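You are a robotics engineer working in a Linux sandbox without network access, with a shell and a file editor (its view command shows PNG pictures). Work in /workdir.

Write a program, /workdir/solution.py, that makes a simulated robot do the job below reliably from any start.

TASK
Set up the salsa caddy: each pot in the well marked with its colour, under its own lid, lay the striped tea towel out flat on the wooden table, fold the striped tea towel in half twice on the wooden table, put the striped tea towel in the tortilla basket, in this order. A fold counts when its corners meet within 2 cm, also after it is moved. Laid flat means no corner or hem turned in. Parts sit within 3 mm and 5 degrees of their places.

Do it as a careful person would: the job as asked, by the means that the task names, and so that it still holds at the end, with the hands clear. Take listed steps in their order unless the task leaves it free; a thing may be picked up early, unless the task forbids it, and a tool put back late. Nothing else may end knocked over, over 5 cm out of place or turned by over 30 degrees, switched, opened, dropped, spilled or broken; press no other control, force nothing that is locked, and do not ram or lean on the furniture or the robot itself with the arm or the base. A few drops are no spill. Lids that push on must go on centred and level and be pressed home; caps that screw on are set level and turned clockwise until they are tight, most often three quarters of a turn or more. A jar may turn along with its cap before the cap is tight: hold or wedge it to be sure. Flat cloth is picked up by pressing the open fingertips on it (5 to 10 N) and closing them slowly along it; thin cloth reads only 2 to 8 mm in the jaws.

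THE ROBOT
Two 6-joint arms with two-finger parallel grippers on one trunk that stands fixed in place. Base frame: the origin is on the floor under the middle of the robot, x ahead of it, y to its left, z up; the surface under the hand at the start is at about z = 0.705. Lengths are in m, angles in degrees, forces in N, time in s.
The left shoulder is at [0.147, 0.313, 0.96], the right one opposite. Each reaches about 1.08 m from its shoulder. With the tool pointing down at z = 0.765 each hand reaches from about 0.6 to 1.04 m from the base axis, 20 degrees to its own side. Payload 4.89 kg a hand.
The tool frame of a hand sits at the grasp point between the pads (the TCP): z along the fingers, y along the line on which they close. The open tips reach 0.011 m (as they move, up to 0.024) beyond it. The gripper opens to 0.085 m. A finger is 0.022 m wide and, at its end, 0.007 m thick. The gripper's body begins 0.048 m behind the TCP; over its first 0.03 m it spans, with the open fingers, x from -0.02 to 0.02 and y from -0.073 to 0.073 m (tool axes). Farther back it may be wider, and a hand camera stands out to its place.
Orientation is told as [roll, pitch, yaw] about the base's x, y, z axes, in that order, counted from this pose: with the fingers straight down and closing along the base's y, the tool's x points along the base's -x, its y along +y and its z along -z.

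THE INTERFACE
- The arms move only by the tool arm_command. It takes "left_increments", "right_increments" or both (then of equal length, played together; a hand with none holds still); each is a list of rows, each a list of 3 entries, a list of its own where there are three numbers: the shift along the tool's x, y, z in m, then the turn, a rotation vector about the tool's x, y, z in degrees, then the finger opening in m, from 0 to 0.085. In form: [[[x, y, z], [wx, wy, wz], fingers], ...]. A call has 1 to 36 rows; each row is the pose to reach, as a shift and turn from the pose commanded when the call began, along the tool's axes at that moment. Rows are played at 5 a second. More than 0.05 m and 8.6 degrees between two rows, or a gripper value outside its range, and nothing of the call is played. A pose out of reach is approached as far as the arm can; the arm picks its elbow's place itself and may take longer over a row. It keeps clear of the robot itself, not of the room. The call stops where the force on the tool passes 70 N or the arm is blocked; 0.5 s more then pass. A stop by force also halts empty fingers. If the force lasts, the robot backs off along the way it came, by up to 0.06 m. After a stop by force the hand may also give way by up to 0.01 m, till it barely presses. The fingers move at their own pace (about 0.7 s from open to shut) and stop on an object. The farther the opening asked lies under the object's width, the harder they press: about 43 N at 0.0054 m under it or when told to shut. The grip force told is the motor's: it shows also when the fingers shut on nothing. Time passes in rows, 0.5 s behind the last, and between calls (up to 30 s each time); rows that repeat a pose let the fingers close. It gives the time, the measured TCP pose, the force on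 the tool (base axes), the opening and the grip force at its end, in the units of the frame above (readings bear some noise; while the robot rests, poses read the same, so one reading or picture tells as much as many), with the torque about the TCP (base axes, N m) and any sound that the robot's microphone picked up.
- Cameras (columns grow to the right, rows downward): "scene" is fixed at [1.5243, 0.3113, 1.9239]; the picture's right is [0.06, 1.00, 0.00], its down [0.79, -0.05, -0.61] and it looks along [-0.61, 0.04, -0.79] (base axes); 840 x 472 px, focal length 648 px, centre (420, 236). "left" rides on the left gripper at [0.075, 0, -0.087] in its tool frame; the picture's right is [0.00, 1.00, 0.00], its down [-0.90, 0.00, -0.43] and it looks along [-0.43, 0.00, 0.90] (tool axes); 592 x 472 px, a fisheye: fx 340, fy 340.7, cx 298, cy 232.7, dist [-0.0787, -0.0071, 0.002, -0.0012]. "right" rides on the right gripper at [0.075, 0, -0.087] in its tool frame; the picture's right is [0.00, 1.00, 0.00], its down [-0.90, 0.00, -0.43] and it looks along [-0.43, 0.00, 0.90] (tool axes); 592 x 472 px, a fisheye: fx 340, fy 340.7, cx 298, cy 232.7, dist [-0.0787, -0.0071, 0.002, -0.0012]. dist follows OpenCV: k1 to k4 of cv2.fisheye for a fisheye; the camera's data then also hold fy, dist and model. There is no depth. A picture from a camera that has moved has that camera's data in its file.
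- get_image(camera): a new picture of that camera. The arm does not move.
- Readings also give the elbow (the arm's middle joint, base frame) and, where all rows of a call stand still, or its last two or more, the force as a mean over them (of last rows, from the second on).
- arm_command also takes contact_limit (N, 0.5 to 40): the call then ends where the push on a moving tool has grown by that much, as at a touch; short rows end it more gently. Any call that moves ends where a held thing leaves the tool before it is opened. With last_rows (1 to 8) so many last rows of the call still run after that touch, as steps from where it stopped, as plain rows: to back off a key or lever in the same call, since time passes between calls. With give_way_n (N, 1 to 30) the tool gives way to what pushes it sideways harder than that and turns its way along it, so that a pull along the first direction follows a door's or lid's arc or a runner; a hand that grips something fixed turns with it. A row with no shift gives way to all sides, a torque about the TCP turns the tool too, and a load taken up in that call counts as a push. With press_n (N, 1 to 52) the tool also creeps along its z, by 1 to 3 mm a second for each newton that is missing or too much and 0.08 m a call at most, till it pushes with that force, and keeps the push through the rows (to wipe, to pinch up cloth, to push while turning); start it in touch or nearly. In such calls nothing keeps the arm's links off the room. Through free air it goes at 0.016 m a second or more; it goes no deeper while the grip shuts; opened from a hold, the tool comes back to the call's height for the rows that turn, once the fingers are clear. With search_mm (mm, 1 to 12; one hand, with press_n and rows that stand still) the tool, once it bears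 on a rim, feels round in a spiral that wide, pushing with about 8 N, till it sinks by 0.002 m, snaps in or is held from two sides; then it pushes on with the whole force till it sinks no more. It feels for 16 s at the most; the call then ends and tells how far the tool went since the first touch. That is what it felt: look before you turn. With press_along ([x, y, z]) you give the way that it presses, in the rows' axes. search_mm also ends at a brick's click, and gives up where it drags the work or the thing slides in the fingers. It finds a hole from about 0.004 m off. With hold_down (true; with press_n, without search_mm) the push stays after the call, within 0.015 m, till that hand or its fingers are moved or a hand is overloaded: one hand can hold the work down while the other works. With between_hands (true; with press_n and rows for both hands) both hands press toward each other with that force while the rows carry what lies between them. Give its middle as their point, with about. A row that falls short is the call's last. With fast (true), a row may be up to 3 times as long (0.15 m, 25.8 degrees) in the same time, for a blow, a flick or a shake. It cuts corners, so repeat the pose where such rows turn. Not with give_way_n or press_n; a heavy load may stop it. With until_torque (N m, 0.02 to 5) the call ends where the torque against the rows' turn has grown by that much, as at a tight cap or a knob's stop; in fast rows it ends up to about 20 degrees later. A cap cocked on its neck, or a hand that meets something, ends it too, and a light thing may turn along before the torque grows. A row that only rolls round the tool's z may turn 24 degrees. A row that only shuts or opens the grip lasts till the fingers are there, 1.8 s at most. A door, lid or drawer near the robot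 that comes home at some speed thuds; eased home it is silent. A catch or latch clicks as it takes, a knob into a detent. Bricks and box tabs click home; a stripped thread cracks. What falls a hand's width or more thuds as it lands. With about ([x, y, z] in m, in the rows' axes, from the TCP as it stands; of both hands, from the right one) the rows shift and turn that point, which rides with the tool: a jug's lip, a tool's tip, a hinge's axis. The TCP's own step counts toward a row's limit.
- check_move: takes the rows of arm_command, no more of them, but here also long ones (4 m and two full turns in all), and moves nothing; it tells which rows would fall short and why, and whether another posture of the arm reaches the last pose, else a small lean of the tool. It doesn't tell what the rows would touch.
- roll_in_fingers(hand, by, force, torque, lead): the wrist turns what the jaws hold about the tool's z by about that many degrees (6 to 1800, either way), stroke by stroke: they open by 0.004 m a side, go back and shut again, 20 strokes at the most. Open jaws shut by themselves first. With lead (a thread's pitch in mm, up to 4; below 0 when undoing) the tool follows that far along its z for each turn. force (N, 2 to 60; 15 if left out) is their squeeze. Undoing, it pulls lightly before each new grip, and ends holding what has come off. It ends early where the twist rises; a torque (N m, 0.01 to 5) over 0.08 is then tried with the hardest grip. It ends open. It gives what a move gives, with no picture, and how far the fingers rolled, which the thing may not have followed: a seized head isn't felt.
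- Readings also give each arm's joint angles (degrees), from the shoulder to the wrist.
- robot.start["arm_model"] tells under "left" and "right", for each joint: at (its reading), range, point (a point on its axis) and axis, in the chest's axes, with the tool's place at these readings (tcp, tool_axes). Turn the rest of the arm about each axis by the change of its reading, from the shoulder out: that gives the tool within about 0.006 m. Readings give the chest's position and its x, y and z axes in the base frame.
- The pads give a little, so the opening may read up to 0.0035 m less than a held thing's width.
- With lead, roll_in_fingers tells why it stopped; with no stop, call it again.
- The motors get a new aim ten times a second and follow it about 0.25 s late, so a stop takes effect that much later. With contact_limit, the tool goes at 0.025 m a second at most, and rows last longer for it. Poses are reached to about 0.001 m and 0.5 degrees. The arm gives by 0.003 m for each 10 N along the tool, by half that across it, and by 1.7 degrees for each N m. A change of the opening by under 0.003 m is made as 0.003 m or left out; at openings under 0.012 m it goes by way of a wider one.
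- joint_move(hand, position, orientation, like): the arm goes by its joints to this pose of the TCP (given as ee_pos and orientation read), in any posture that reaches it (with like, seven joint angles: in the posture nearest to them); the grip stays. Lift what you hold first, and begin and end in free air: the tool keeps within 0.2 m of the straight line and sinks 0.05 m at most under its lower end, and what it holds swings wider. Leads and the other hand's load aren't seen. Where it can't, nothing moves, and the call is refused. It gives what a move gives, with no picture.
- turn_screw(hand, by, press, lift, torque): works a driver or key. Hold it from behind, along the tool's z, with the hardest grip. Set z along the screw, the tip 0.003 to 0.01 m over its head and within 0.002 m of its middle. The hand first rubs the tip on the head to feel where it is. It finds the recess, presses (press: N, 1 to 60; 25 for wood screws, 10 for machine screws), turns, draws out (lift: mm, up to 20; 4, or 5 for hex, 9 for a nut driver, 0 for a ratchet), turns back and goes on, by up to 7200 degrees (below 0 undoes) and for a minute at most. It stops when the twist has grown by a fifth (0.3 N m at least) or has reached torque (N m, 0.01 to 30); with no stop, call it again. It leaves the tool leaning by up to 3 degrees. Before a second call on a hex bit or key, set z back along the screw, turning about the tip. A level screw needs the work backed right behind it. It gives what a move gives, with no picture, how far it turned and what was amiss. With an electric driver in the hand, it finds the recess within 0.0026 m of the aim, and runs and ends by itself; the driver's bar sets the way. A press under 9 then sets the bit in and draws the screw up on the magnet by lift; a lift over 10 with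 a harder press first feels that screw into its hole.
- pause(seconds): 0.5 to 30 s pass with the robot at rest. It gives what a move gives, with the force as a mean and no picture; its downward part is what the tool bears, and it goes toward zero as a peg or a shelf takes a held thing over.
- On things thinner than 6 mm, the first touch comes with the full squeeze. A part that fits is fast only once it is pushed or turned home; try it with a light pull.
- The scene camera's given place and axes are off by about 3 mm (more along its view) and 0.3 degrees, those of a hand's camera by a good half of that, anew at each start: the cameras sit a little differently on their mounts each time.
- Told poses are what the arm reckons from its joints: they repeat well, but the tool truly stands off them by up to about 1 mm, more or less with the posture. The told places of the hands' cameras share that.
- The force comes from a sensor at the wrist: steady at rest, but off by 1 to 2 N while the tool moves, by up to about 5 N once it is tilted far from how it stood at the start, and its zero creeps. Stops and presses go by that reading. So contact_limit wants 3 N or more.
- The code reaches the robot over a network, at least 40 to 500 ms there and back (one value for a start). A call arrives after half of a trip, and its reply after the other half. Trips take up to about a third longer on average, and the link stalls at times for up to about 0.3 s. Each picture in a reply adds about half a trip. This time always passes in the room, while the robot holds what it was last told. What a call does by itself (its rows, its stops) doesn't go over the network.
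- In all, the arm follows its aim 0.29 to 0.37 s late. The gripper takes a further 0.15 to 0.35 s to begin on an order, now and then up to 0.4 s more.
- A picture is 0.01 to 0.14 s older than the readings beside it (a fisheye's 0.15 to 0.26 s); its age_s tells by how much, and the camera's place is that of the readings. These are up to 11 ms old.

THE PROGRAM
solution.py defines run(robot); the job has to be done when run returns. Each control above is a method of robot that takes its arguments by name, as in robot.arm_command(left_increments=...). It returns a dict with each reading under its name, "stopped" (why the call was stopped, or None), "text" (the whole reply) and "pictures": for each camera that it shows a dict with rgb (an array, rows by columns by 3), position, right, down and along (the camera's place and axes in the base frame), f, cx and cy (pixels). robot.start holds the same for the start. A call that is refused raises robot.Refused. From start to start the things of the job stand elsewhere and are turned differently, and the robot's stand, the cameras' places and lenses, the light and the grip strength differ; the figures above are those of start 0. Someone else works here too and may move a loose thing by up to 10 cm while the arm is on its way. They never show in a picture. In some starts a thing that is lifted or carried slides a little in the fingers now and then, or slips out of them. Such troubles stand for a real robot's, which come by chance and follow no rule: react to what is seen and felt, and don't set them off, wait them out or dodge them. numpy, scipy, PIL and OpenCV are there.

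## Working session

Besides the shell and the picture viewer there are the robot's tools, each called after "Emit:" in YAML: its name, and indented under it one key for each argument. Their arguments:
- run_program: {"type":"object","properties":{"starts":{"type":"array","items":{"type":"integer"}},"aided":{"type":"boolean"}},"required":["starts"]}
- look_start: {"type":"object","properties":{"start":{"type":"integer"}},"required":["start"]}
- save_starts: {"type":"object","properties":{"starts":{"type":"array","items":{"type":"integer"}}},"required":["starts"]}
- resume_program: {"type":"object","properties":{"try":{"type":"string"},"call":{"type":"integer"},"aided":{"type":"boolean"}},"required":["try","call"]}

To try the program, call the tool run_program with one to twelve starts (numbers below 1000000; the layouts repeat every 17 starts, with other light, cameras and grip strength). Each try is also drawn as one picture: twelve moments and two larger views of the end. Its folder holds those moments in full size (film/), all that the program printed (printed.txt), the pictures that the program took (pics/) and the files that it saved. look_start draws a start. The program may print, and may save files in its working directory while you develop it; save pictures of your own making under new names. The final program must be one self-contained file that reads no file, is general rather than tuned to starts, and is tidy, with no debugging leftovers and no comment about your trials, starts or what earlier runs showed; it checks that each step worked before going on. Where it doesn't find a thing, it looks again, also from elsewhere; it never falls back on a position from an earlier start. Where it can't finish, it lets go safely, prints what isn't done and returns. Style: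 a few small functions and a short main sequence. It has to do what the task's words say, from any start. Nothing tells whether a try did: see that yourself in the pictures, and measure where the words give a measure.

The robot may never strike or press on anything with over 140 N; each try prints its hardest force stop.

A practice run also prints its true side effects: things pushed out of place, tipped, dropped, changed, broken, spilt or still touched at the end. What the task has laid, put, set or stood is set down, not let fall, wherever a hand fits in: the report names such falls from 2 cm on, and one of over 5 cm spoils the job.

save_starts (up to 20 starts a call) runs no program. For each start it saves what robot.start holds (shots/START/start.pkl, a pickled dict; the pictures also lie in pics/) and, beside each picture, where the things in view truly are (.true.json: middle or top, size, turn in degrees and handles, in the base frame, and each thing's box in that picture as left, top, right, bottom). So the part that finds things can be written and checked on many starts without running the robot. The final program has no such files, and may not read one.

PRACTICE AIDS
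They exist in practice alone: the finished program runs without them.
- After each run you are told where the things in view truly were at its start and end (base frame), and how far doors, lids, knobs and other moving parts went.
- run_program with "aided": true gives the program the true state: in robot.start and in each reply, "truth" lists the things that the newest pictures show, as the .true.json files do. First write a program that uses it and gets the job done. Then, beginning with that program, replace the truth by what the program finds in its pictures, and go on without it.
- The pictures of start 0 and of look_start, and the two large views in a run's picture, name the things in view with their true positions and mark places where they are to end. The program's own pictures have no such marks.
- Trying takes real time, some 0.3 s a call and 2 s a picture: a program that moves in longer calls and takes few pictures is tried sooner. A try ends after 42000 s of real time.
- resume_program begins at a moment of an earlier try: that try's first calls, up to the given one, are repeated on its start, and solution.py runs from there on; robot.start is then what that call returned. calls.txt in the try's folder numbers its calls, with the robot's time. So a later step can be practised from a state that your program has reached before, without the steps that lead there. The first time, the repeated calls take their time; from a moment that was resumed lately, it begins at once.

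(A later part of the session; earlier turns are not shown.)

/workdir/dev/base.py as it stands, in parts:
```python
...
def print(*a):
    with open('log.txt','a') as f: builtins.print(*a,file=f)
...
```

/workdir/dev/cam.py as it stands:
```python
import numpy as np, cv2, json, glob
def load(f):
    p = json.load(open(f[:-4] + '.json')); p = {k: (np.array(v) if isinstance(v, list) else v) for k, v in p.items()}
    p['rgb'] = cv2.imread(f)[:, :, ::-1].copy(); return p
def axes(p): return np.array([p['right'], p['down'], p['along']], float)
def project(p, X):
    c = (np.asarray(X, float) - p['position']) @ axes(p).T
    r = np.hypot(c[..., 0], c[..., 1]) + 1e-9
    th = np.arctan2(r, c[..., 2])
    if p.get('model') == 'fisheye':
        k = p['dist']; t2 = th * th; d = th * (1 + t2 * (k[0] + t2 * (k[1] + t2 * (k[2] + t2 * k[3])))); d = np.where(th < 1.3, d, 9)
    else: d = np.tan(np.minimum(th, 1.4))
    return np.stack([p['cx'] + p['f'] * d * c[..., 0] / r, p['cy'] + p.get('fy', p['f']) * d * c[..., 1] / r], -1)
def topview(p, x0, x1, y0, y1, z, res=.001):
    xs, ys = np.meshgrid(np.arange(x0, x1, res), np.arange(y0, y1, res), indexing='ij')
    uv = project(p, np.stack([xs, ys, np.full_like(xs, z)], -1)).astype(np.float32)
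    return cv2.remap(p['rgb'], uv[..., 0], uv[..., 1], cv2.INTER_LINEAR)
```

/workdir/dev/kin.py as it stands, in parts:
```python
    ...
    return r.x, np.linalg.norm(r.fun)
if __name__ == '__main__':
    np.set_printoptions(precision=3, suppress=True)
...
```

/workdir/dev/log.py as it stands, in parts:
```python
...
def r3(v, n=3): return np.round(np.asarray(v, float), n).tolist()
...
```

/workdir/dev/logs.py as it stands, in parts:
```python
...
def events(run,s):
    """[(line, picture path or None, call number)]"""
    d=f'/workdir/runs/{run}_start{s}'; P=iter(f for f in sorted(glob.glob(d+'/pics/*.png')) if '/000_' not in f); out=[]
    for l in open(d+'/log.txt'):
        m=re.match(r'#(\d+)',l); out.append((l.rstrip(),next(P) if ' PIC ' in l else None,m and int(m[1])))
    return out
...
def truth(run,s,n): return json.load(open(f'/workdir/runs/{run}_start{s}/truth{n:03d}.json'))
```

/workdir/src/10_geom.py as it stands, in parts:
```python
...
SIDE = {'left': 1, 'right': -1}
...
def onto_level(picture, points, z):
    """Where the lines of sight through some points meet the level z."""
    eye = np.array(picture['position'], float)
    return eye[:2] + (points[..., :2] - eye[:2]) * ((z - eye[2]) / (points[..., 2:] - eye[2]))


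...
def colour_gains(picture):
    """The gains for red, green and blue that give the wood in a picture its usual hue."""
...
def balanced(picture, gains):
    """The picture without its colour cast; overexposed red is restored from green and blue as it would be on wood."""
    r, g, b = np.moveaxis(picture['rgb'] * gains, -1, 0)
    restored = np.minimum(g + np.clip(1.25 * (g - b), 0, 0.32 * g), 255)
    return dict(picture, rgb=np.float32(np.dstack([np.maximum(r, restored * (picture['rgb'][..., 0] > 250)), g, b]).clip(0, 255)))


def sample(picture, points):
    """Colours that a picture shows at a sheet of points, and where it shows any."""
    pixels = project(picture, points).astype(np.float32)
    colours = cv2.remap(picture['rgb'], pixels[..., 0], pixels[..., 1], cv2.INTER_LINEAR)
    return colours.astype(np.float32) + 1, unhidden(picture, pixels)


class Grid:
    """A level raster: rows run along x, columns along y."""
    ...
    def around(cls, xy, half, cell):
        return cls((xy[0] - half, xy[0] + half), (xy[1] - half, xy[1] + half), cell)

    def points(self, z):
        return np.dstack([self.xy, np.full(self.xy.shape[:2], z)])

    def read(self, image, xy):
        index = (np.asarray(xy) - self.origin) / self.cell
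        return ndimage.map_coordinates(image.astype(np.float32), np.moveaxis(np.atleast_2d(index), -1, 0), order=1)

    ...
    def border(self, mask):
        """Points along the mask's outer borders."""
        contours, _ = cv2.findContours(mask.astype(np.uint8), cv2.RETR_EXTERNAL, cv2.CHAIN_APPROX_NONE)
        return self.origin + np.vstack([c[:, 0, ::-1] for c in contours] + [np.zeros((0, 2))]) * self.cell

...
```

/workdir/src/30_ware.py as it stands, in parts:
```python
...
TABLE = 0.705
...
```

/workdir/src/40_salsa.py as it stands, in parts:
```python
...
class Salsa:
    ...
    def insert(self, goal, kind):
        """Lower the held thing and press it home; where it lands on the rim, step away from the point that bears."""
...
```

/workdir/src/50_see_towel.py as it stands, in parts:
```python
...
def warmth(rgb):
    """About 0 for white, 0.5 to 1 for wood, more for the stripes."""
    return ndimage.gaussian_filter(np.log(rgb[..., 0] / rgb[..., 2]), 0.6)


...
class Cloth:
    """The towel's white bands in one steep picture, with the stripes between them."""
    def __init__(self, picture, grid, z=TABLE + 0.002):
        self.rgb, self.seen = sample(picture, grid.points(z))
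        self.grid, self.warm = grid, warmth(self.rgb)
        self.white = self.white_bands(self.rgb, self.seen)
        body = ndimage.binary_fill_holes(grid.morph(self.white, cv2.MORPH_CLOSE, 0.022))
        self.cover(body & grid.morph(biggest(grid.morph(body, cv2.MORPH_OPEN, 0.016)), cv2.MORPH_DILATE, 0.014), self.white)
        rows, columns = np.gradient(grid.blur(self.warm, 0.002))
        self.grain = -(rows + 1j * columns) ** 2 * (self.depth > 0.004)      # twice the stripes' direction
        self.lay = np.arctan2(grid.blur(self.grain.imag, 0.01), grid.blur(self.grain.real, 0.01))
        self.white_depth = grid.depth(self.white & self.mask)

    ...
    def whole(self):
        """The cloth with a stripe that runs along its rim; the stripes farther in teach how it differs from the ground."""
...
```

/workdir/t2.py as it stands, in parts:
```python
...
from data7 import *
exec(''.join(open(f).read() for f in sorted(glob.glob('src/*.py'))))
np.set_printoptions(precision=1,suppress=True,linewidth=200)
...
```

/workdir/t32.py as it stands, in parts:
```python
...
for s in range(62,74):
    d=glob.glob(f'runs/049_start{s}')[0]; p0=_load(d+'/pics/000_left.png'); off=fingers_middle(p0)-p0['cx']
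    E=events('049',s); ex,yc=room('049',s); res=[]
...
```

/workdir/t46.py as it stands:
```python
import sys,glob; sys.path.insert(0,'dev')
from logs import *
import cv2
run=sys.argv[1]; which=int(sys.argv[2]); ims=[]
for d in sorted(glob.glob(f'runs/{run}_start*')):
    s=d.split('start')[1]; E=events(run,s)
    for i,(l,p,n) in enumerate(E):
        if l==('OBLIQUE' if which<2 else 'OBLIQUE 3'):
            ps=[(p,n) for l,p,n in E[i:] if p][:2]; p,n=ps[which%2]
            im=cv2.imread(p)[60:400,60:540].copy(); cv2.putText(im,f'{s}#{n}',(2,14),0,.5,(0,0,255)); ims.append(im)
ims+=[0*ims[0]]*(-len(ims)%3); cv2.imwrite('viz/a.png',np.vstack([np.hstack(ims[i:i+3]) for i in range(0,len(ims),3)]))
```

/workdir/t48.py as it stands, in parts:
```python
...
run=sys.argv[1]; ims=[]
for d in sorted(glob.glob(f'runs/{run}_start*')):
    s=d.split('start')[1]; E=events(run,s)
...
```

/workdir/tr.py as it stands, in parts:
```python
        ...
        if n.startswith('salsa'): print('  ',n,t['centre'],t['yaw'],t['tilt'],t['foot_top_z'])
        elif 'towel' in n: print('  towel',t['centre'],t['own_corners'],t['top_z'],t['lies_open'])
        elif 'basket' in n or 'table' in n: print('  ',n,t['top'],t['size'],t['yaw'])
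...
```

```bash
cd /workdir && python3 t37.py 080; echo; python3 t46.py 080 0; cat dev/logs.py
```

```text
86#139 F1 [-3,6][1,6] top029 g029,041 F2#169 [1,-8] [-2,-13] [2,-12] h3 [.16,.22].96 stow452,035
87#223 F1 [-2,-8][3,-11] top028
88#111 F1 [0,3][0,1] top024 g027,036 F2#141 [-1,-11] [-1,-17] [6,-12] h31 [.159,.221].96 stow452,036 F3#163 [-2,-9] [-3,-13] [7,-9] h35 [.16,.218].95[.002,.009]
89#128 F1 [-3,5][2,1] top025 g027,032 F2#158 [-1,-8] [-2,-11] [0,-2] h23 [.162,.225].96 stow447,032 F3#180 [-3,-5] [-3,-9] [29,-26] h29 [.176,.234].87[-.011,.016]
90#105 F1 [-2,2][0,2] top04 F2#121 [1,-2] [0,276] [-1,278] h32 [.224,.316].92 top04 F2#137 [-1,-8] [-3,239] [-6,238] h4 [.232,.318].83
92#91 F1 [5,-3][-1,1] top029 g029,041 F2#121 [-1,8] [0,-2] [0,0] h35 [.16,.22].97 stow451,041 F3#143 [0,7] [-1,-2] [4,0] h35 [.162,.22].95[-.002,.005]
93#89 F1 [-2,2][2,1] top027 g027,047 F2#119 [1,-7] [-3,-10] [-2,-3] h22 [.158,.222].99 stow449,035
94#105 F1 [1,-3][0,-1] top025 g029,047 F2#135 [7,-13] [5,-15] [17,-17] h33 [.16,.222].95 stow454,036 F3#157 [8,-11] [5,-13] [16,-13] h36 [.158,.218].96[-.001,.007]
94#270 F1 [5,9][1,5] top029 g029,036
95#105 F1 [-1,-3][-1,1] top029 g024,036 F2#135 [15,-18] [14,-20] [29,-24] h25 [.169,.226].92 stow449,036 F3#157 [16,-16] [14,-18] [30,-21] h32 [.168,.222].93[-.002,.005]
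96#92 F1 [0,0][-1,2] top02 g023,036 F2#122 [15,-19] [10,-17] [22,-24] h25 [.168,.227].93 stow452,033 F3#144 [9,-14] [5,-12] [20,-18] h3 [.162,.224].94[.007,.004]
96#256 F1 [-3,8][-1,6] top023
97#156 F1 [-1,0][-2,4] top047 g047,043 F2#180 [-6,3] [-8,4] [-12,1] h23 [.158,.226].99 stow446,036 F3#202 [-6,5] [7,12] [52,4] h43 [.162,.221].97[.004,-.007]
import glob,re,json,sys,numpy as np
sys.path.insert(0,'/workdir/dev')
from cam import load
def events(run,s):
    """[(line, picture path or None, call number)]"""
    d=f'/workdir/runs/{run}_start{s}'; P=iter(f for f in sorted(glob.glob(d+'/pics/*.png')) if '/000_' not in f); out=[]
    for l in open(d+'/log.txt'):
        m=re.match(r'#(\d+)',l); out.append((l.rstrip(),next(P) if ' PIC ' in l else None,m and int(m[1])))
    return out
def pos(l): return np.array(json.loads(re.search(r' [lr] (\[.*?\])',l)[1]))
def truth(run,s,n): return json.load(open(f'/workdir/runs/{run}_start{s}/truth{n:03d}.json'))
```

View /workdir/viz/a.png

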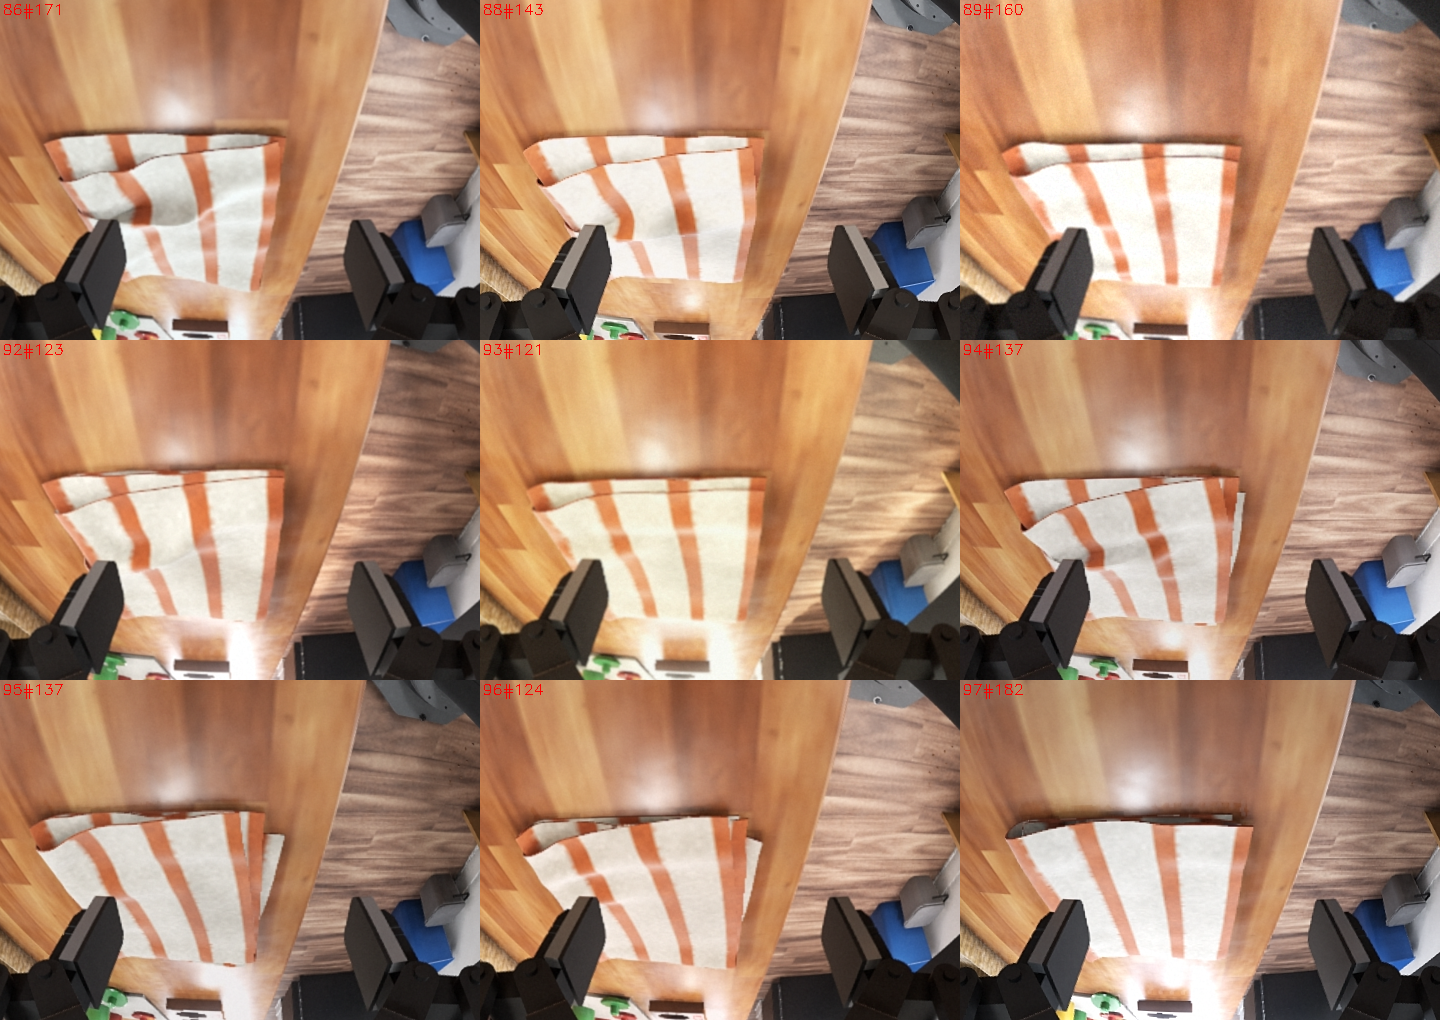

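```bash
cd /workdir && cat dev/cam.py; cat > t50.py <<'E'
import sys,glob,json,re; sys.path.insert(0,'dev')
from logs import *
import cv2
src=''.join(open(f).read() for f in sorted(glob.glob('src/*.py'))); r3=lambda v,n=3: np.round(np.asarray(v,float),n).tolist()
exec(src)
def cases(runs):
    for run in runs:
      for d in sorted(glob.glob(f'runs/{run}_start*')):
        s=d.split('start')[1]; E=events(run,s); last=None
        g={h:colour_gains(load(f'{d}/pics/000_{h}.png')) for h in SIDE} if glob.glob(d+'/pics/000_left.png') else None
        for i,(l,p,n) in enumerate(E):
            if l.startswith('OBLIQUE'):
                p,n=[(p,n) for l,p,n in E[i:] if p][0]
                T=[t for t in truth(run,s,n) if 'towel' in t['name']][0]
                over=[p for l,p,n in E[:i] if p and 'left' in p][-1]
                yield f'{s}#{n}', l.endswith('3'), balanced(load(p),g['right']), balanced(load(over),g['left']), np.array(T['own_corners'])
if __name__=='__main__':
    ims=[]
    for name,basket,pic,over,c in cases(sys.argv[1:]):
        m=c[:,:2].min(0); G=Grid((m[0]-.025,m[0]+.085),(m[1]-.025,m[1]+.075),.0004); z=c[:,2].mean()
        im=sample(pic,G.points(z))[0][...,::-1].clip(0,255).astype(np.uint8).copy()
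        for k in np.argsort(c[:,2]):
            u=(onto_level(pic,c[k],z)-G.origin)/G.cell; cv2.circle(im,(int(u[1]),int(u[0])),2,(255,0,0) if k==c[:,2].argmax() else (0,160,0),-1)
        cv2.putText(im,f"{name} {round(1000*max(np.linalg.norm(a-b) for a in c for b in c))} z{1000*(c[:,2].max()-TABLE):.0f}",(2,14),0,.5,(0,0,0)); ims.append(im[:270,:245])
    ims+=[0*ims[0]]*(-len(ims)%6); cv2.imwrite('viz/a.png',np.vstack([np.hstack(ims[i:i+6]) for i in range(0,len(ims),6)]))
E
python3 t50.py 080
```

```text
import numpy as np, cv2, json, glob
def load(f):
    p = json.load(open(f[:-4] + '.json')); p = {k: (np.array(v) if isinstance(v, list) else v) for k, v in p.items()}
    p['rgb'] = cv2.imread(f)[:, :, ::-1].copy(); return p
def axes(p): return np.array([p['right'], p['down'], p['along']], float)
def project(p, X):
    c = (np.asarray(X, float) - p['position']) @ axes(p).T
    r = np.hypot(c[..., 0], c[..., 1]) + 1e-9
    th = np.arctan2(r, c[..., 2])
    if p.get('model') == 'fisheye':
        k = p['dist']; t2 = th * th; d = th * (1 + t2 * (k[0] + t2 * (k[1] + t2 * (k[2] + t2 * k[3])))); d = np.where(th < 1.3, d, 9)
    else: d = np.tan(np.minimum(th, 1.4))
    return np.stack([p['cx'] + p['f'] * d * c[..., 0] / r, p['cy'] + p.get('fy', p['f']) * d * c[..., 1] / r], -1)
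def topview(p, x0, x1, y0, y1, z, res=.001):
    xs, ys = np.meshgrid(np.arange(x0, x1, res), np.arange(y0, y1, res), indexing='ij')
    uv = project(p, np.stack([xs, ys, np.full_like(xs, z)], -1)).astype(np.float32)
    return cv2.remap(p['rgb'], uv[..., 0], uv[..., 1], cv2.INTER_LINEAR)
```

View /workdir/viz/a.png

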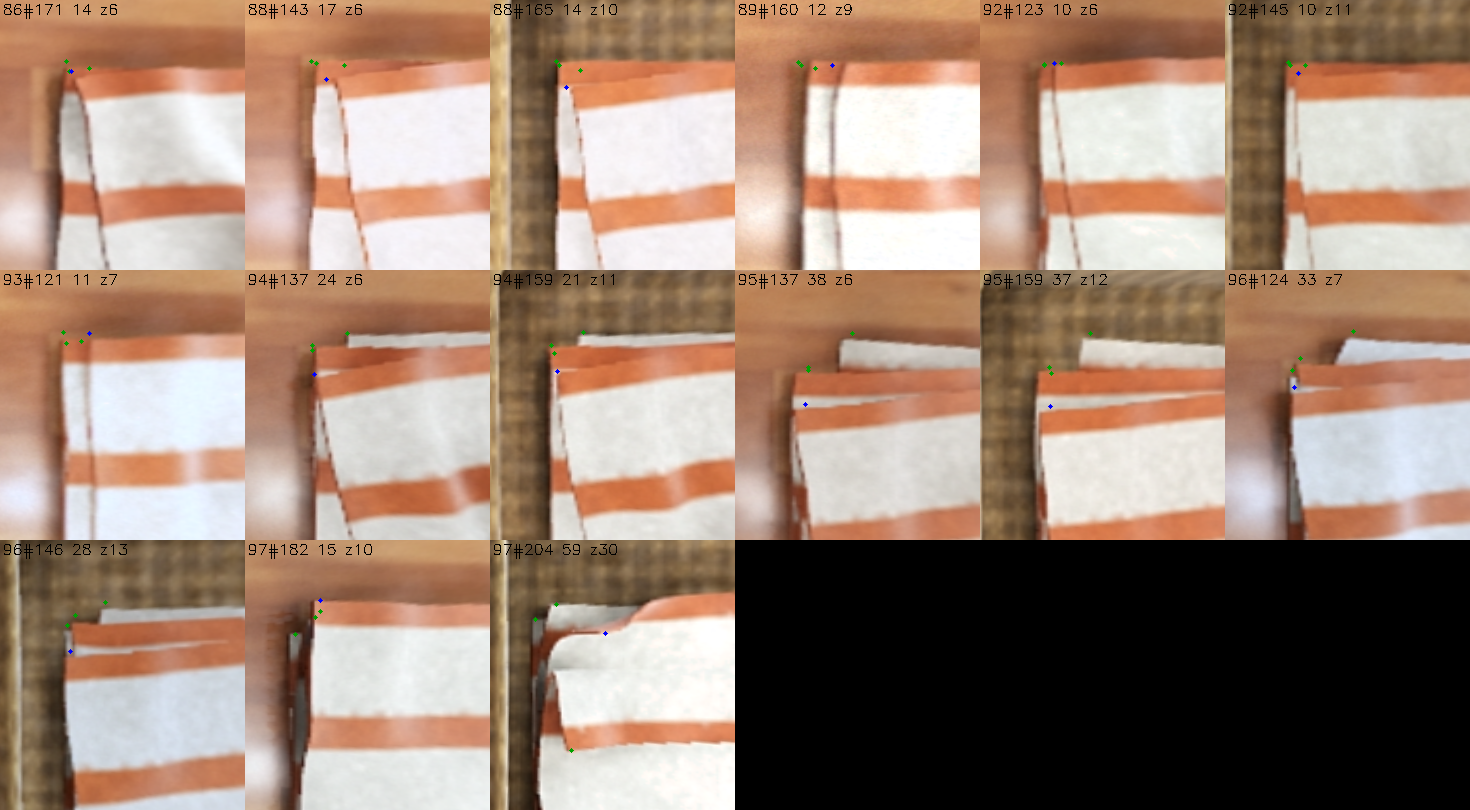

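```bash
cd /workdir && python3 t37.py 075 | cut -c1-230; cat > t51.py <<'E'
exec(open('t50.py').read().split("if __name__")[0])
ims=[]
for name,basket,pic,over,c in cases(sys.argv[1:]):
    m=c[:,:2].min(0); G=Grid((m[0]-.025,m[0]+.195),(m[1]-.025,m[1]+.255),.001); z=c[:,2].mean()
    im=sample(over,G.points(z))[0][...,::-1].clip(0,255).astype(np.uint8).copy()
    cv2.putText(im,f"{name} {round(1000*max(np.linalg.norm(a-b) for a in c for b in c))}",(2,14),0,.5,(0,0,0)); ims.append(im[:218,:278])
ims+=[0*ims[0]]*(-len(ims)%5); cv2.imwrite('viz/a.png',np.vstack([np.hstack(ims[i:i+5]) for i in range(0,len(ims),5)]))
E
python3 t51.py 080
```

```text
74#110 F1 [0,3][1,1] top028 g025,019 F2#140 [2,-27] [0,-23] [-2,1] h36 [.162,.224].96 stow009,009
74#412 F1 [-20,13][0,-17]
75#81 F1 [-6,1][-4,0] top028 g028,048 F2#111 [-6,2] [-5,-1] [-9,6] h28 [.164,.224].97 stow028,028 F3#122 [-8,2] [-9,0] [-7,4] h3 [.163,.221].97[.002,-.001]
75#205 F1 [1,-3][-2,-7] top028 g028,037 F2#235 [-4,-5] [-3,-11] [-6,3] h29 [.166,.224].96 stow032,021 F3#246 [-8,-5] [-8,-10] [-2,1] h36 [.164,.221].96[.008,-.003]
76#89 F1 [-1,1][1,2] top049 F2#105 [1,-1] [-4,279] [-3,281] h34 [.223,.318].92 top049 g016,041 F2#135 [-60,129] [-55,147] [52,-27] h32 [.226,.245].78
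76#206 F1 [1,6][-2,8] top027 g027,041 F2#236 [-12,-1] [-13,-2] [-10,-3] h37 [.164,.226].96 stow032,019 F3#247 [-14,-1] [-15,-2] [-7,-7] h31 [.167,.222].97[.009,.006]
76#373 F1 [1,3][-2,4] top027 g027,041 F2#403 [0,-7] [1,-8] [-6,-2] h34 [.166,.22].97 stow008,008 F3#414 [-8,-7] [1,-6] [38,-20] h45 [.174,.234].77[-.023,-.009]
77#292 F1 [-24,-19][0,-6] top028 g016,044 F2#322 [-7,44] [-13,17] [-10,7] h63 [.156,.202].76
78#133 F1 [-2,3][0,4] top029 g029,049 F2#163 [-1,-7] [-1,-7] [4,-5] h3 [.16,.22].97 stow02,02 F3#174 [-2,-5] [-3,-4] [33,-9] h4 [.103,.222].87[.02,.006]
78#273 F1 [-2,9][3,6] top029 g023,032 F2#303 [-2,-8] [-2,-10] [5,-11] h33 [.161,.222].96 stow02,02 F3#314 [-3,-8] [-4,-7] [35,-12] h31 [.106,.227].83[.02,.003]
78#427 F1 [-2,3][3,2] top029
79#92 F1 [0,-1][1,-1] top029 g024,04 F2#121 [-7,-15] [-22,-21] [-14,-24] h72 [.155,.161].78
80#175 F1 [0,-4][1,-1] top029 g029,023 F2#205 [2,-7] [-1,-10] [4,-8] h35 [.158,.22].95 stow035,032 F3#216 [-1,-5] [13,-5] [27,-12] h4 [.154,.222].92[.013,.001]
80#354 F1 [-1,7][9,-10] top023 g02,041 F2#384 [69,-50] [44,-75] [71,-64] h82 [.155,.158].73
81#128 F1 [-2,-3][1,-2] top028 g025,053 F2#158 [-2,-4] [0,-7] [-6,11] h3 [.165,.226].95 stow039,039 F3#169 [-3,-1] [-2,-4] [14,9] h31 [.15,.22].96[.007,-.002]
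81#358 F1 [6,9][-4,3] top028 g025,056 F2#388 [-1,-7] [-1,-7] [6,-7] h34 [.163,.222].97 stow003,851 stow003,851 stow003,851 F3#420 [-1,-7] [-2,-7] [10,-9] h33 [.0,.0]nan[-.976,-.231]
82#73 F1 [-1,1][-1,4] top028 g028,04 F2#103 [2,-2] [-4,-21] [-6,-19] h26 [.168,.24].93 stow04,04 F3#114 [-3,1] [-3,-16] [0,-18] h27 [.164,.236].95[-.004,.006]
83#87 F1 [-1,-4][-3,-4] top028 g028,037 F2#117 [-1,-2] [-1,-6] [-5,4] h22 [.163,.223].98 stow028,025 F3#128 [-2,-2] [-3,-5] [-2,5] h26 [.163,.221].98[.001,-.002]
83#218 F1 [-1,8][-1,4] top028 g028,04 F2#248 [2,-6] [-1,-7] [-3,-5] h35 [.161,.221].95 stow043,037 F3#259 [-4,-4] [-3,-7] [14,-23] h4 [.161,.227].93[-.004,-.001]
83#427 F1 [2,-5][-1,-7] top028 g028,047 F2#457 [8,-13] [9,-16] [21,-10] h31 [.163,.222].97 stow012,009 F3#468 [-6,-7] [-12,-7] [39,6] h51 [.183,.219].8[-.029,-.011]
84#149 F1 [-1,4][1,5] top024 g029,043 F2#179 [-1,-4] [2,-3] [-2,0] h22 [.161,.224].98 stow,852 stow,852 stow,852 F3#211 [-1,-4] [8,-1] [5,1] h2 [.048,.026].89[-.17,.185]
84#429 F1 [1,23][-24,-24]
85#219 F1 [-2,4][0,4] top029 g019,051 F2#249 [0,-3] [-3,-4] [-4,-1] h23 [.159,.223].98 stow032,032 F3#260 [-1,-2] [-4,-4] [7,-1] h33 [.161,.22].97[.002,.001]
85#408 F1 [-1,6][0,6] top029 g019,038 F2#438 [1,-5] [-3,-3] [-5,-1] h24 [.16,.224].97 stow032,032 F3#449 [-2,-5] [-2,-4] [15,-8] h32 [.161,.22].97[.002,.002]
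```

View /workdir/viz/a.png

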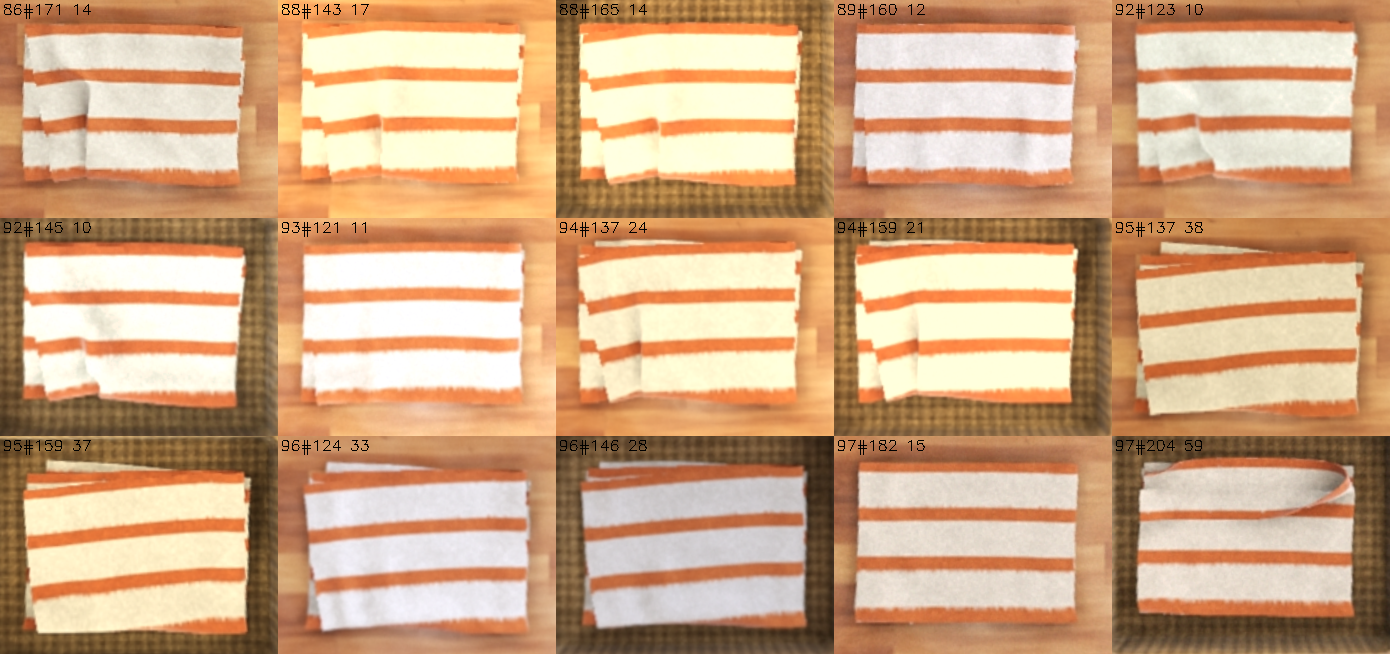

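```bash
cd /workdir && cp dev/old60e.py src/60_towel.py && python3 - <<'E'
s=open('src/50_see_towel.py').read()
s+='''

def corner_gap(picture, corner, z, hem):
    """How far apart the corners of the folded towel lie, from a picture taken aslant from its right. The outline shows those
    that stick out. The uppermost lies a hem's width from its first full white band, whose end shows as a fine dark line."""
    cloth = Cloth(picture, Grid.around(corner + 0.02, 0.1, 0.001), z)
    if cloth.area < 0.004:
        return np.inf
    outline = cloth.whole().points
    corners = [outline[np.argmin(outline @ way)] for way in ((1, 0.35), (0.35, 1))]

    def band_start(y):
        xs = corners[0][0] + np.arange(0, 0.09, 0.001)
        white = cloth.grid.read(cloth.white, np.stack(np.meshgrid(xs, y + np.linspace(-0.003, 0.003, 7)), -1)).mean(0) > 0.5
        runs = [xs[run] for run, in ndimage.find_objects(ndimage.label(white)[0]) if 29 < run.stop - run.start < 42]
        print('     band', [(run.start, run.stop) for run, in ndimage.find_objects(ndimage.label(white)[0])])
        return runs[0][0] if runs else corners[0][0] + 0.05

    x, ys = band_start(corners[1][1] + 0.03) + 0.015, corners[1][1] + np.arange(0.06, -0.008, -0.0005)
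    slants, along = np.linspace(-0.4, 0.4, 17)[:, None, None], np.linspace(-0.007, 0.007, 15)
    blue = np.log(sample(picture, np.stack(np.broadcast_arrays(x + along, ys[:, None] + slants * along, z), -1).reshape(-1, 15, 3))[0][..., 2])
    drops = -np.diff(blue.mean(1).reshape(17, -1), axis=1)
    drops = ndimage.uniform_filter1d(drops, 3, axis=1) * 3
    first = np.argmax(drops.max(0) > 0.07)
    slant, index = np.unravel_index(drops[:, first:first + 4].argmax(), (17, 4))
    y = ys[first + index]
    print('     line', r3(drops[:, :first - 3].max()), r3(drops[:, first:first + 4].max()), r3(y - corners[1][1]), r3(slants[slant, 0, 0]))
    top = band_start(y + 0.008) - hem
    corners += [(top, y), (top, max(y + slants[slant, 0, 0] * (top - x), corners[1][1]))]
    global DBG; DBG = corners, cloth
    return max(np.hypot(*np.subtract(a, b)) for a in corners for b in corners)
'''
open('src/50_see_towel.py','w').write(s)
E
cat > t52.py <<'E'
exec(open('t50.py').read().split("if __name__")[0])
ims=[]
for name,basket,pic,over,c in cases(sys.argv[1:]):
    m=c[:,:2].min(0); z=TABLE+(.009 if basket else .004); print(name)
    gap=corner_gap(pic,m,z,.0125); G=Grid((m[0]-.025,m[0]+.085),(m[1]-.025,m[1]+.075),.0004)
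    im=sample(pic,G.points(z))[0][...,::-1].clip(0,255).astype(np.uint8).copy(); w=DBG[1].whole()
    for p in w.grid.border(w.mask): u=(p-G.origin)/G.cell; cv2.circle(im,(int(u[1]),int(u[0])),0,(0,0,0),-1)
    for p in DBG[0]: u=(np.array(p)-G.origin)/G.cell; cv2.circle(im,(int(u[1]),int(u[0])),3,(255,0,0),-1)
    for p in c: u=(onto_level(pic,p,z)-G.origin)/G.cell; cv2.circle(im,(int(u[1]),int(u[0])),2,(0,200,0),-1)
    cv2.putText(im,f"{name} {round(1000*max(np.linalg.norm(a-b) for a in c for b in c))} est {1000*gap:.0f}",(2,14),0,.5,(0,0,0)); ims.append(im[:270,:245])
ims+=[0*ims[0]]*(-len(ims)%6); cv2.imwrite('viz/a.png',np.vstack([np.hstack(ims[i:i+6]) for i in range(0,len(ims),6)]))
E
python3 t52.py 080
```

```text
86#171
     band [(26, 37), (60, 90)]
     line 0.013 0.089 0.052 -0.15
     band [(11, 47), (60, 90)]
88#143
     band [(13, 50), (63, 90)]
     line 0.008 0.237 0.013 -0.2
     band [(14, 51), (64, 90)]
88#165
     band [(17, 53), (66, 90)]
     line 0.026 0.238 0.009 0.15
     band [(18, 55), (68, 90)]
89#160
     band [(10, 47), (60, 90)]
     line 0.019 0.168 0.011 -0.25
     band [(9, 46), (59, 90)]
92#123
     band [(8, 45), (59, 90)]
     line 0.037 0.161 0.008 0.1
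     band [(9, 46), (60, 90)]
92#145
     band [(14, 50), (64, 90)]
     line 0.03 0.175 0.005 0.1
     band [(15, 51), (65, 90)]
93#121
     band [(9, 45), (59, 90)]
     line 0.012 0.152 0.011 0.0
     band [(10, 46), (59, 90)]
94#137
     band [(51, 78)]
     line 0.02 0.265 0.054 0.4
     band [(0, 5), (23, 60), (74, 90)]
94#159
     band [(0, 5), (21, 57), (71, 90)]
     line 0.015 0.122 0.007 0.35
     band [(0, 4), (23, 59), (73, 90)]
95#137
     band []
     line 0.02 0.18 0.041 -0.4
     band [(23, 27), (36, 73), (87, 90)]
95#159
     band [(0, 11), (23, 26), (36, 72), (86, 90)]
     line 0.013 0.255 0.004 -0.35
     band [(23, 28), (38, 74), (87, 90)]
96#124
     band [(46, 73)]
     line 0.028 0.165 0.05 0.4
     band [(30, 67), (81, 90)]
96#146
     band [(0, 5), (27, 63), (76, 90)]
     line 0.024 0.354 0.003 -0.4
     band [(28, 64), (78, 90)]
97#182
     band [(37, 80)]
     line 0.655 0.655 0.06 0.05
     band [(12, 49), (62, 90)]
97#204
     band [(0, 9), (12, 51), (60, 90)]
     line 0.02 0.185 0.012 -0.4
     band [(0, 10), (12, 52), (61, 90)]
```

View /workdir/viz/a.png

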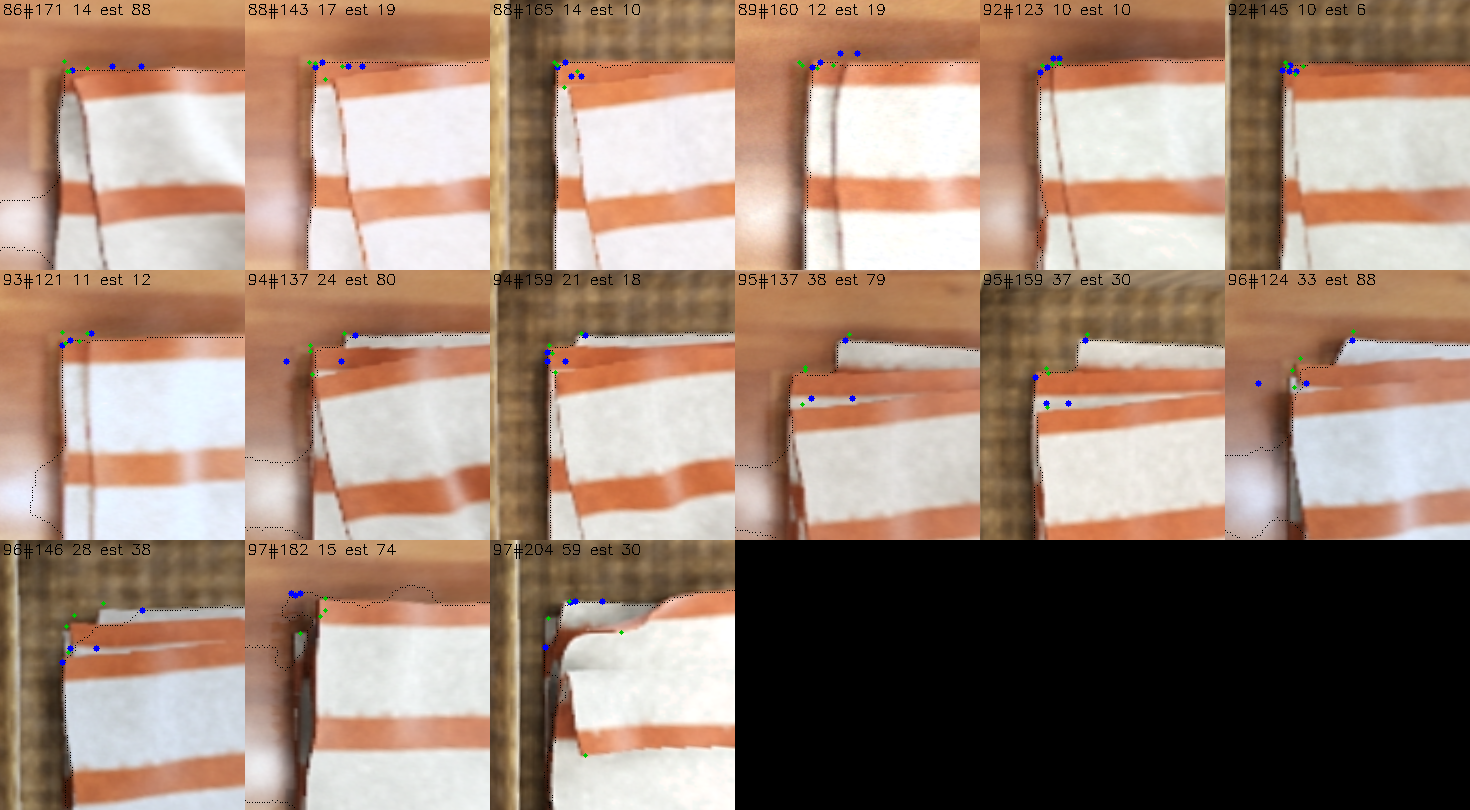

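```bash
cd /workdir && sed -i 's/p,n=\[(p,n) for l,p,n in E\[i:\] if p\]\[0\]/p,n=[(p,n) for l,p,n in E[i:] if p][int(os.environ.get("V",0))*(not l.endswith("3"))]/; s/^import cv2/import cv2,os/' t50.py && V=1 python3 t52.py 080 >/dev/null; cp viz/a.png viz/b.png; python3 t46.py 080 1; python3 -c "
import cv2; a=cv2.imread('viz/a.png'); cv2.imwrite('viz/a.png',cv2.resize(a,None,fx=.7,fy=.7,interpolation=cv2.INTER_AREA))"
```

```text
(no output)
```

View /workdir/viz/b.png

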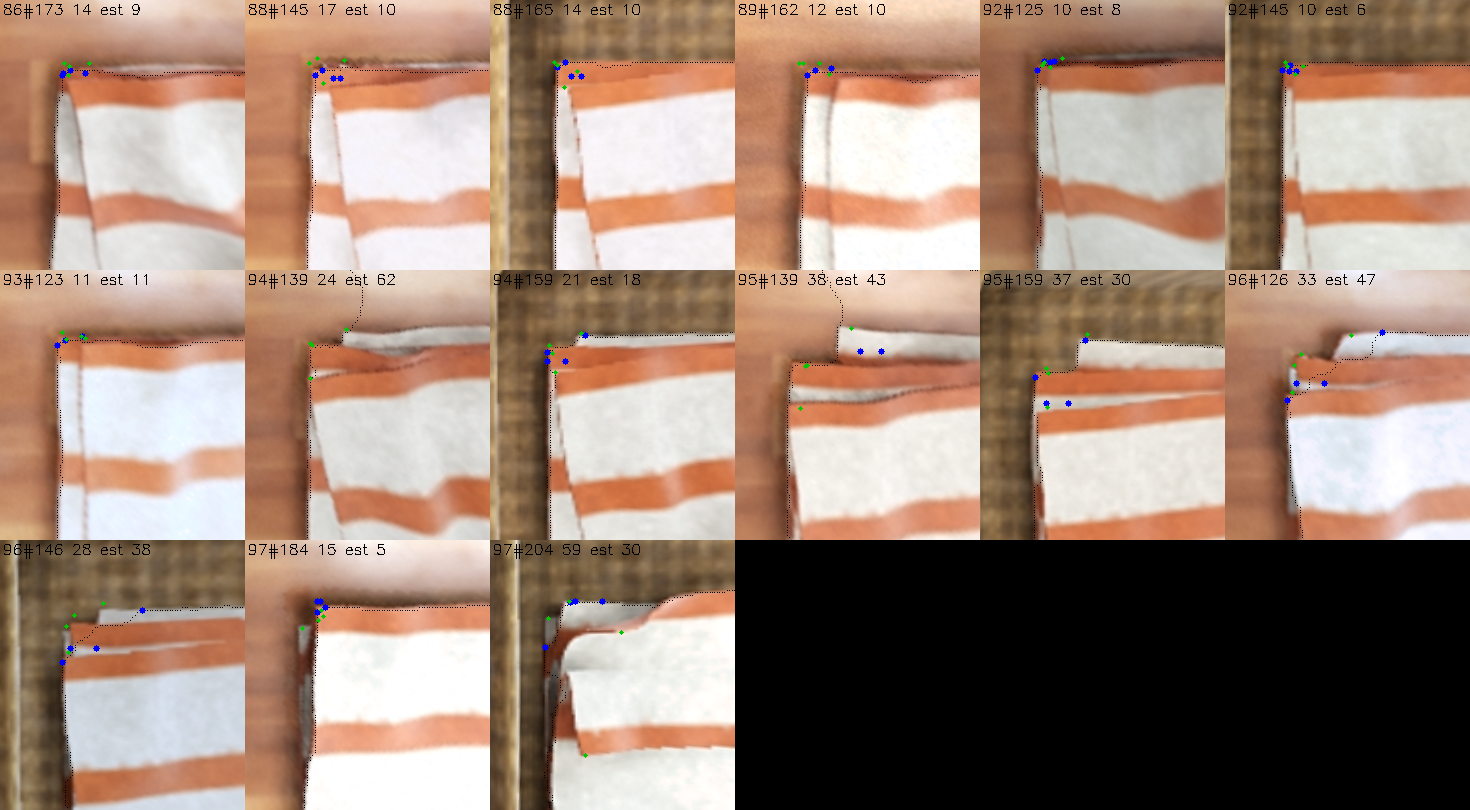

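View /workdir/viz/a.png

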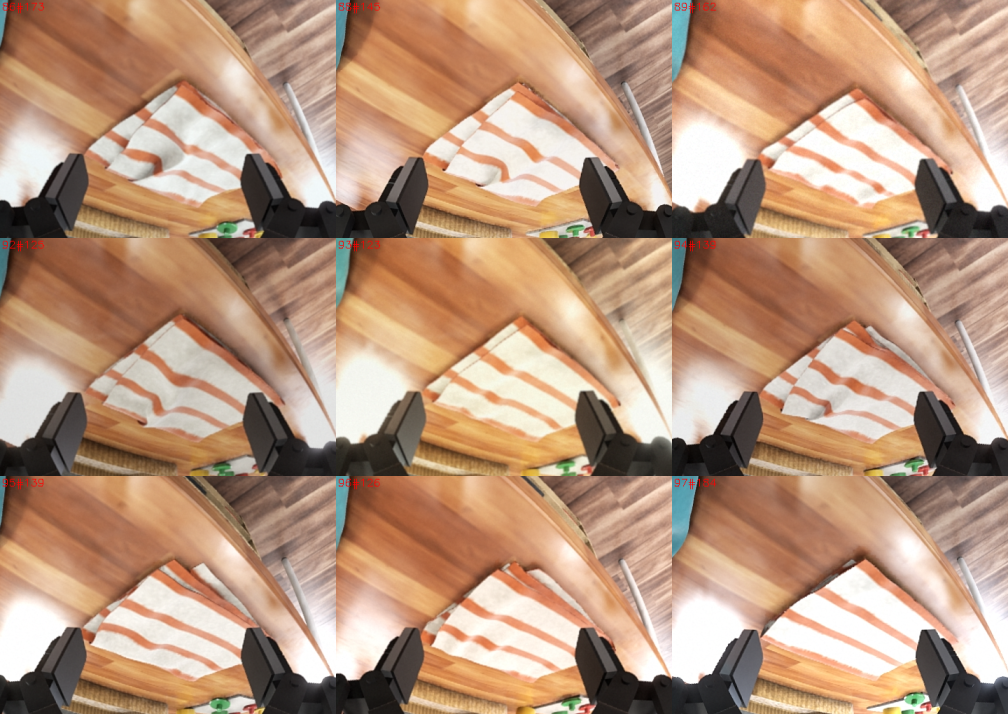

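```bash
cd /workdir && python3 - <<'E'
s=open('src/50_see_towel.py').read()
s=s[:s.index('\n\ndef corner_gap')]
s=s.replace("self.grid, self.warm = grid, warmth(self.rgb)","self.grid, self.z, self.warm = grid, z, warmth(self.rgb)")
s+='''
    def first_band(self, y):
        """The x at which the nearest white band of full width begins, behind a stripe of full width."""
        xs = self.points[:, 0].min() + np.arange(-0.015, 0.09, 0.001)
        white = self.grid.read(self.white, np.stack(np.meshgrid(xs, y + np.linspace(-0.003, 0.003, 7)), -1)).mean(0) > 0.5
        print('     band', [(run.start, run.stop) for run, in ndimage.find_objects(ndimage.label(white)[0])])
        for run, in ndimage.find_objects(ndimage.label(white)[0]):
            if 29 < run.stop - run.start < 43 and not white[run.start - 8:run.start].any():
                return xs[run.start]
        return xs[-1]

    def corner_gap(self, aslant, hem):
        """How far apart the four corners of the folded towel lie. The outline shows those that stick out. The uppermost
        lies a hem's width before the first white band, whose end a picture taken aslant shows as a fine dark line."""
        corners = [self.points[np.argmin(self.points @ way)] for way in ((1, 0.35), (0.35, 1))]
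        x = self.first_band(corners[1][1] + 0.025) + 0.014
        rim = self.points[np.abs(self.points[:, 0] - x) < 0.006, 1].min(initial=corners[1][1] + 0.03)
        ys, along = rim + np.arange(0.045, -0.01, -0.0005), np.linspace(-0.006, 0.006, 13)
        blue = [sample(aslant, np.dstack(np.broadcast_arrays(x + along, ys[:, None] + slant * along, self.z + 0.002)))[0][..., 2]
                for slant in np.linspace(-0.3, 0.3, 7)]
        drops = np.log(np.mean(blue, 2)[:, :-3] / np.mean(blue, 2)[:, 3:]).max(0)
        edges = ys[:-3][(drops > 0.09) & (drops == ndimage.maximum_filter1d(drops, 7))]
        print('     line', r3(edges - rim), r3(drops[(drops > 0.04) & (drops == ndimage.maximum_filter1d(drops, 7))], 2))
        y = rim + (np.ptp(edges) if len(edges) else 0.03)
        corners += [(self.first_band(y + 0.008) - hem, end) for end in (y, (y + rim) / 2)]
        global DBG; DBG = corners, self
        return max(np.hypot(*np.subtract(a, b)) for a, b in product(corners, corners))
'''
open('src/50_see_towel.py','w').write(s)
E
cat > t52.py <<'E'
exec(open('t50.py').read().split("if __name__")[0])
ims=[]; cell=float(os.environ.get('CELL',.002))
for name,basket,pic,over,c in cases(sys.argv[1:]):
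    m=c[:,:2].min(0); z=TABLE+(.008 if basket else .003); print(name)
    w=Cloth(over,Grid((m[0]-.04,m[0]+.28),(m[1]-.09,m[1]+.31),cell),z).whole()
    gap=w.corner_gap(pic,.0125); G=Grid((m[0]-.025,m[0]+.085),(m[1]-.025,m[1]+.075),.0004)
    im=sample(over,G.points(z))[0][...,::-1].clip(0,255).astype(np.uint8).copy()
    for p in w.grid.border(w.mask): u=(p-G.origin)/G.cell; cv2.circle(im,(int(u[1]),int(u[0])),0,(0,0,0),-1)
    for p in DBG[0]: u=(np.array(p)-G.origin)/G.cell; cv2.circle(im,(int(u[1]),int(u[0])),3,(255,0,0),-1)
    for p in c: u=(onto_level(over,p,z)-G.origin)/G.cell; cv2.circle(im,(int(u[1]),int(u[0])),2,(0,200,0),-1)
    cv2.putText(im,f"{name} {round(1000*max(np.linalg.norm(a-b) for a in c for b in c))} est {1000*gap:.0f}",(2,14),0,.5,(0,0,0)); ims.append(im[:200,:245])
ims+=[0*ims[0]]*(-len(ims)%6); cv2.imwrite('viz/a.png',np.vstack([np.hstack(ims[i:i+6]) for i in range(0,len(ims),6)]))
E
CELL=.001 python3 t52.py 080 | grep -v band; cp viz/a.png viz/b.png; python3 t52.py 080 >/dev/null; python3 -c "
import cv2,numpy as np; cv2.imwrite('viz/a.png',np.vstack([cv2.imread('viz/b.png'),cv2.imread('viz/a.png')]))"
```

```text
86#171
     line [0.01, -0.001] [0.48, 0.04, 1.04]
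88#143
     line [0.015, 0.002] [0.42, 0.9]
88#165
     line [0.012, 0.002] [0.28, 1.32]
89#160
     line [0.019, 0.007] [0.36, 0.91]
92#123
     line [0.007, -0.001] [0.25, 1.12]
92#145
     line [0.005, -0.001] [0.22, 1.35]
93#121
     line [0.01, -0.001] [0.2, 0.95]
94#137
     line [0.008, 0.004] [0.47, 0.9]
94#159
     line [0.007, 0.002] [0.29, 1.58]
95#137
     line [0.0, -0.004] [0.54, 1.15]
95#159
     line [0.001, -0.003] [0.57, 1.23]
96#124
     line [-0.0] [1.31]
96#146
     line [-0.001] [1.61]
97#182
     line [0.004, -0.004] [1.95, 0.83]
97#204
     line [0.003, -0.008] [0.05, 0.05, 0.06, 2.96, 0.15]
```

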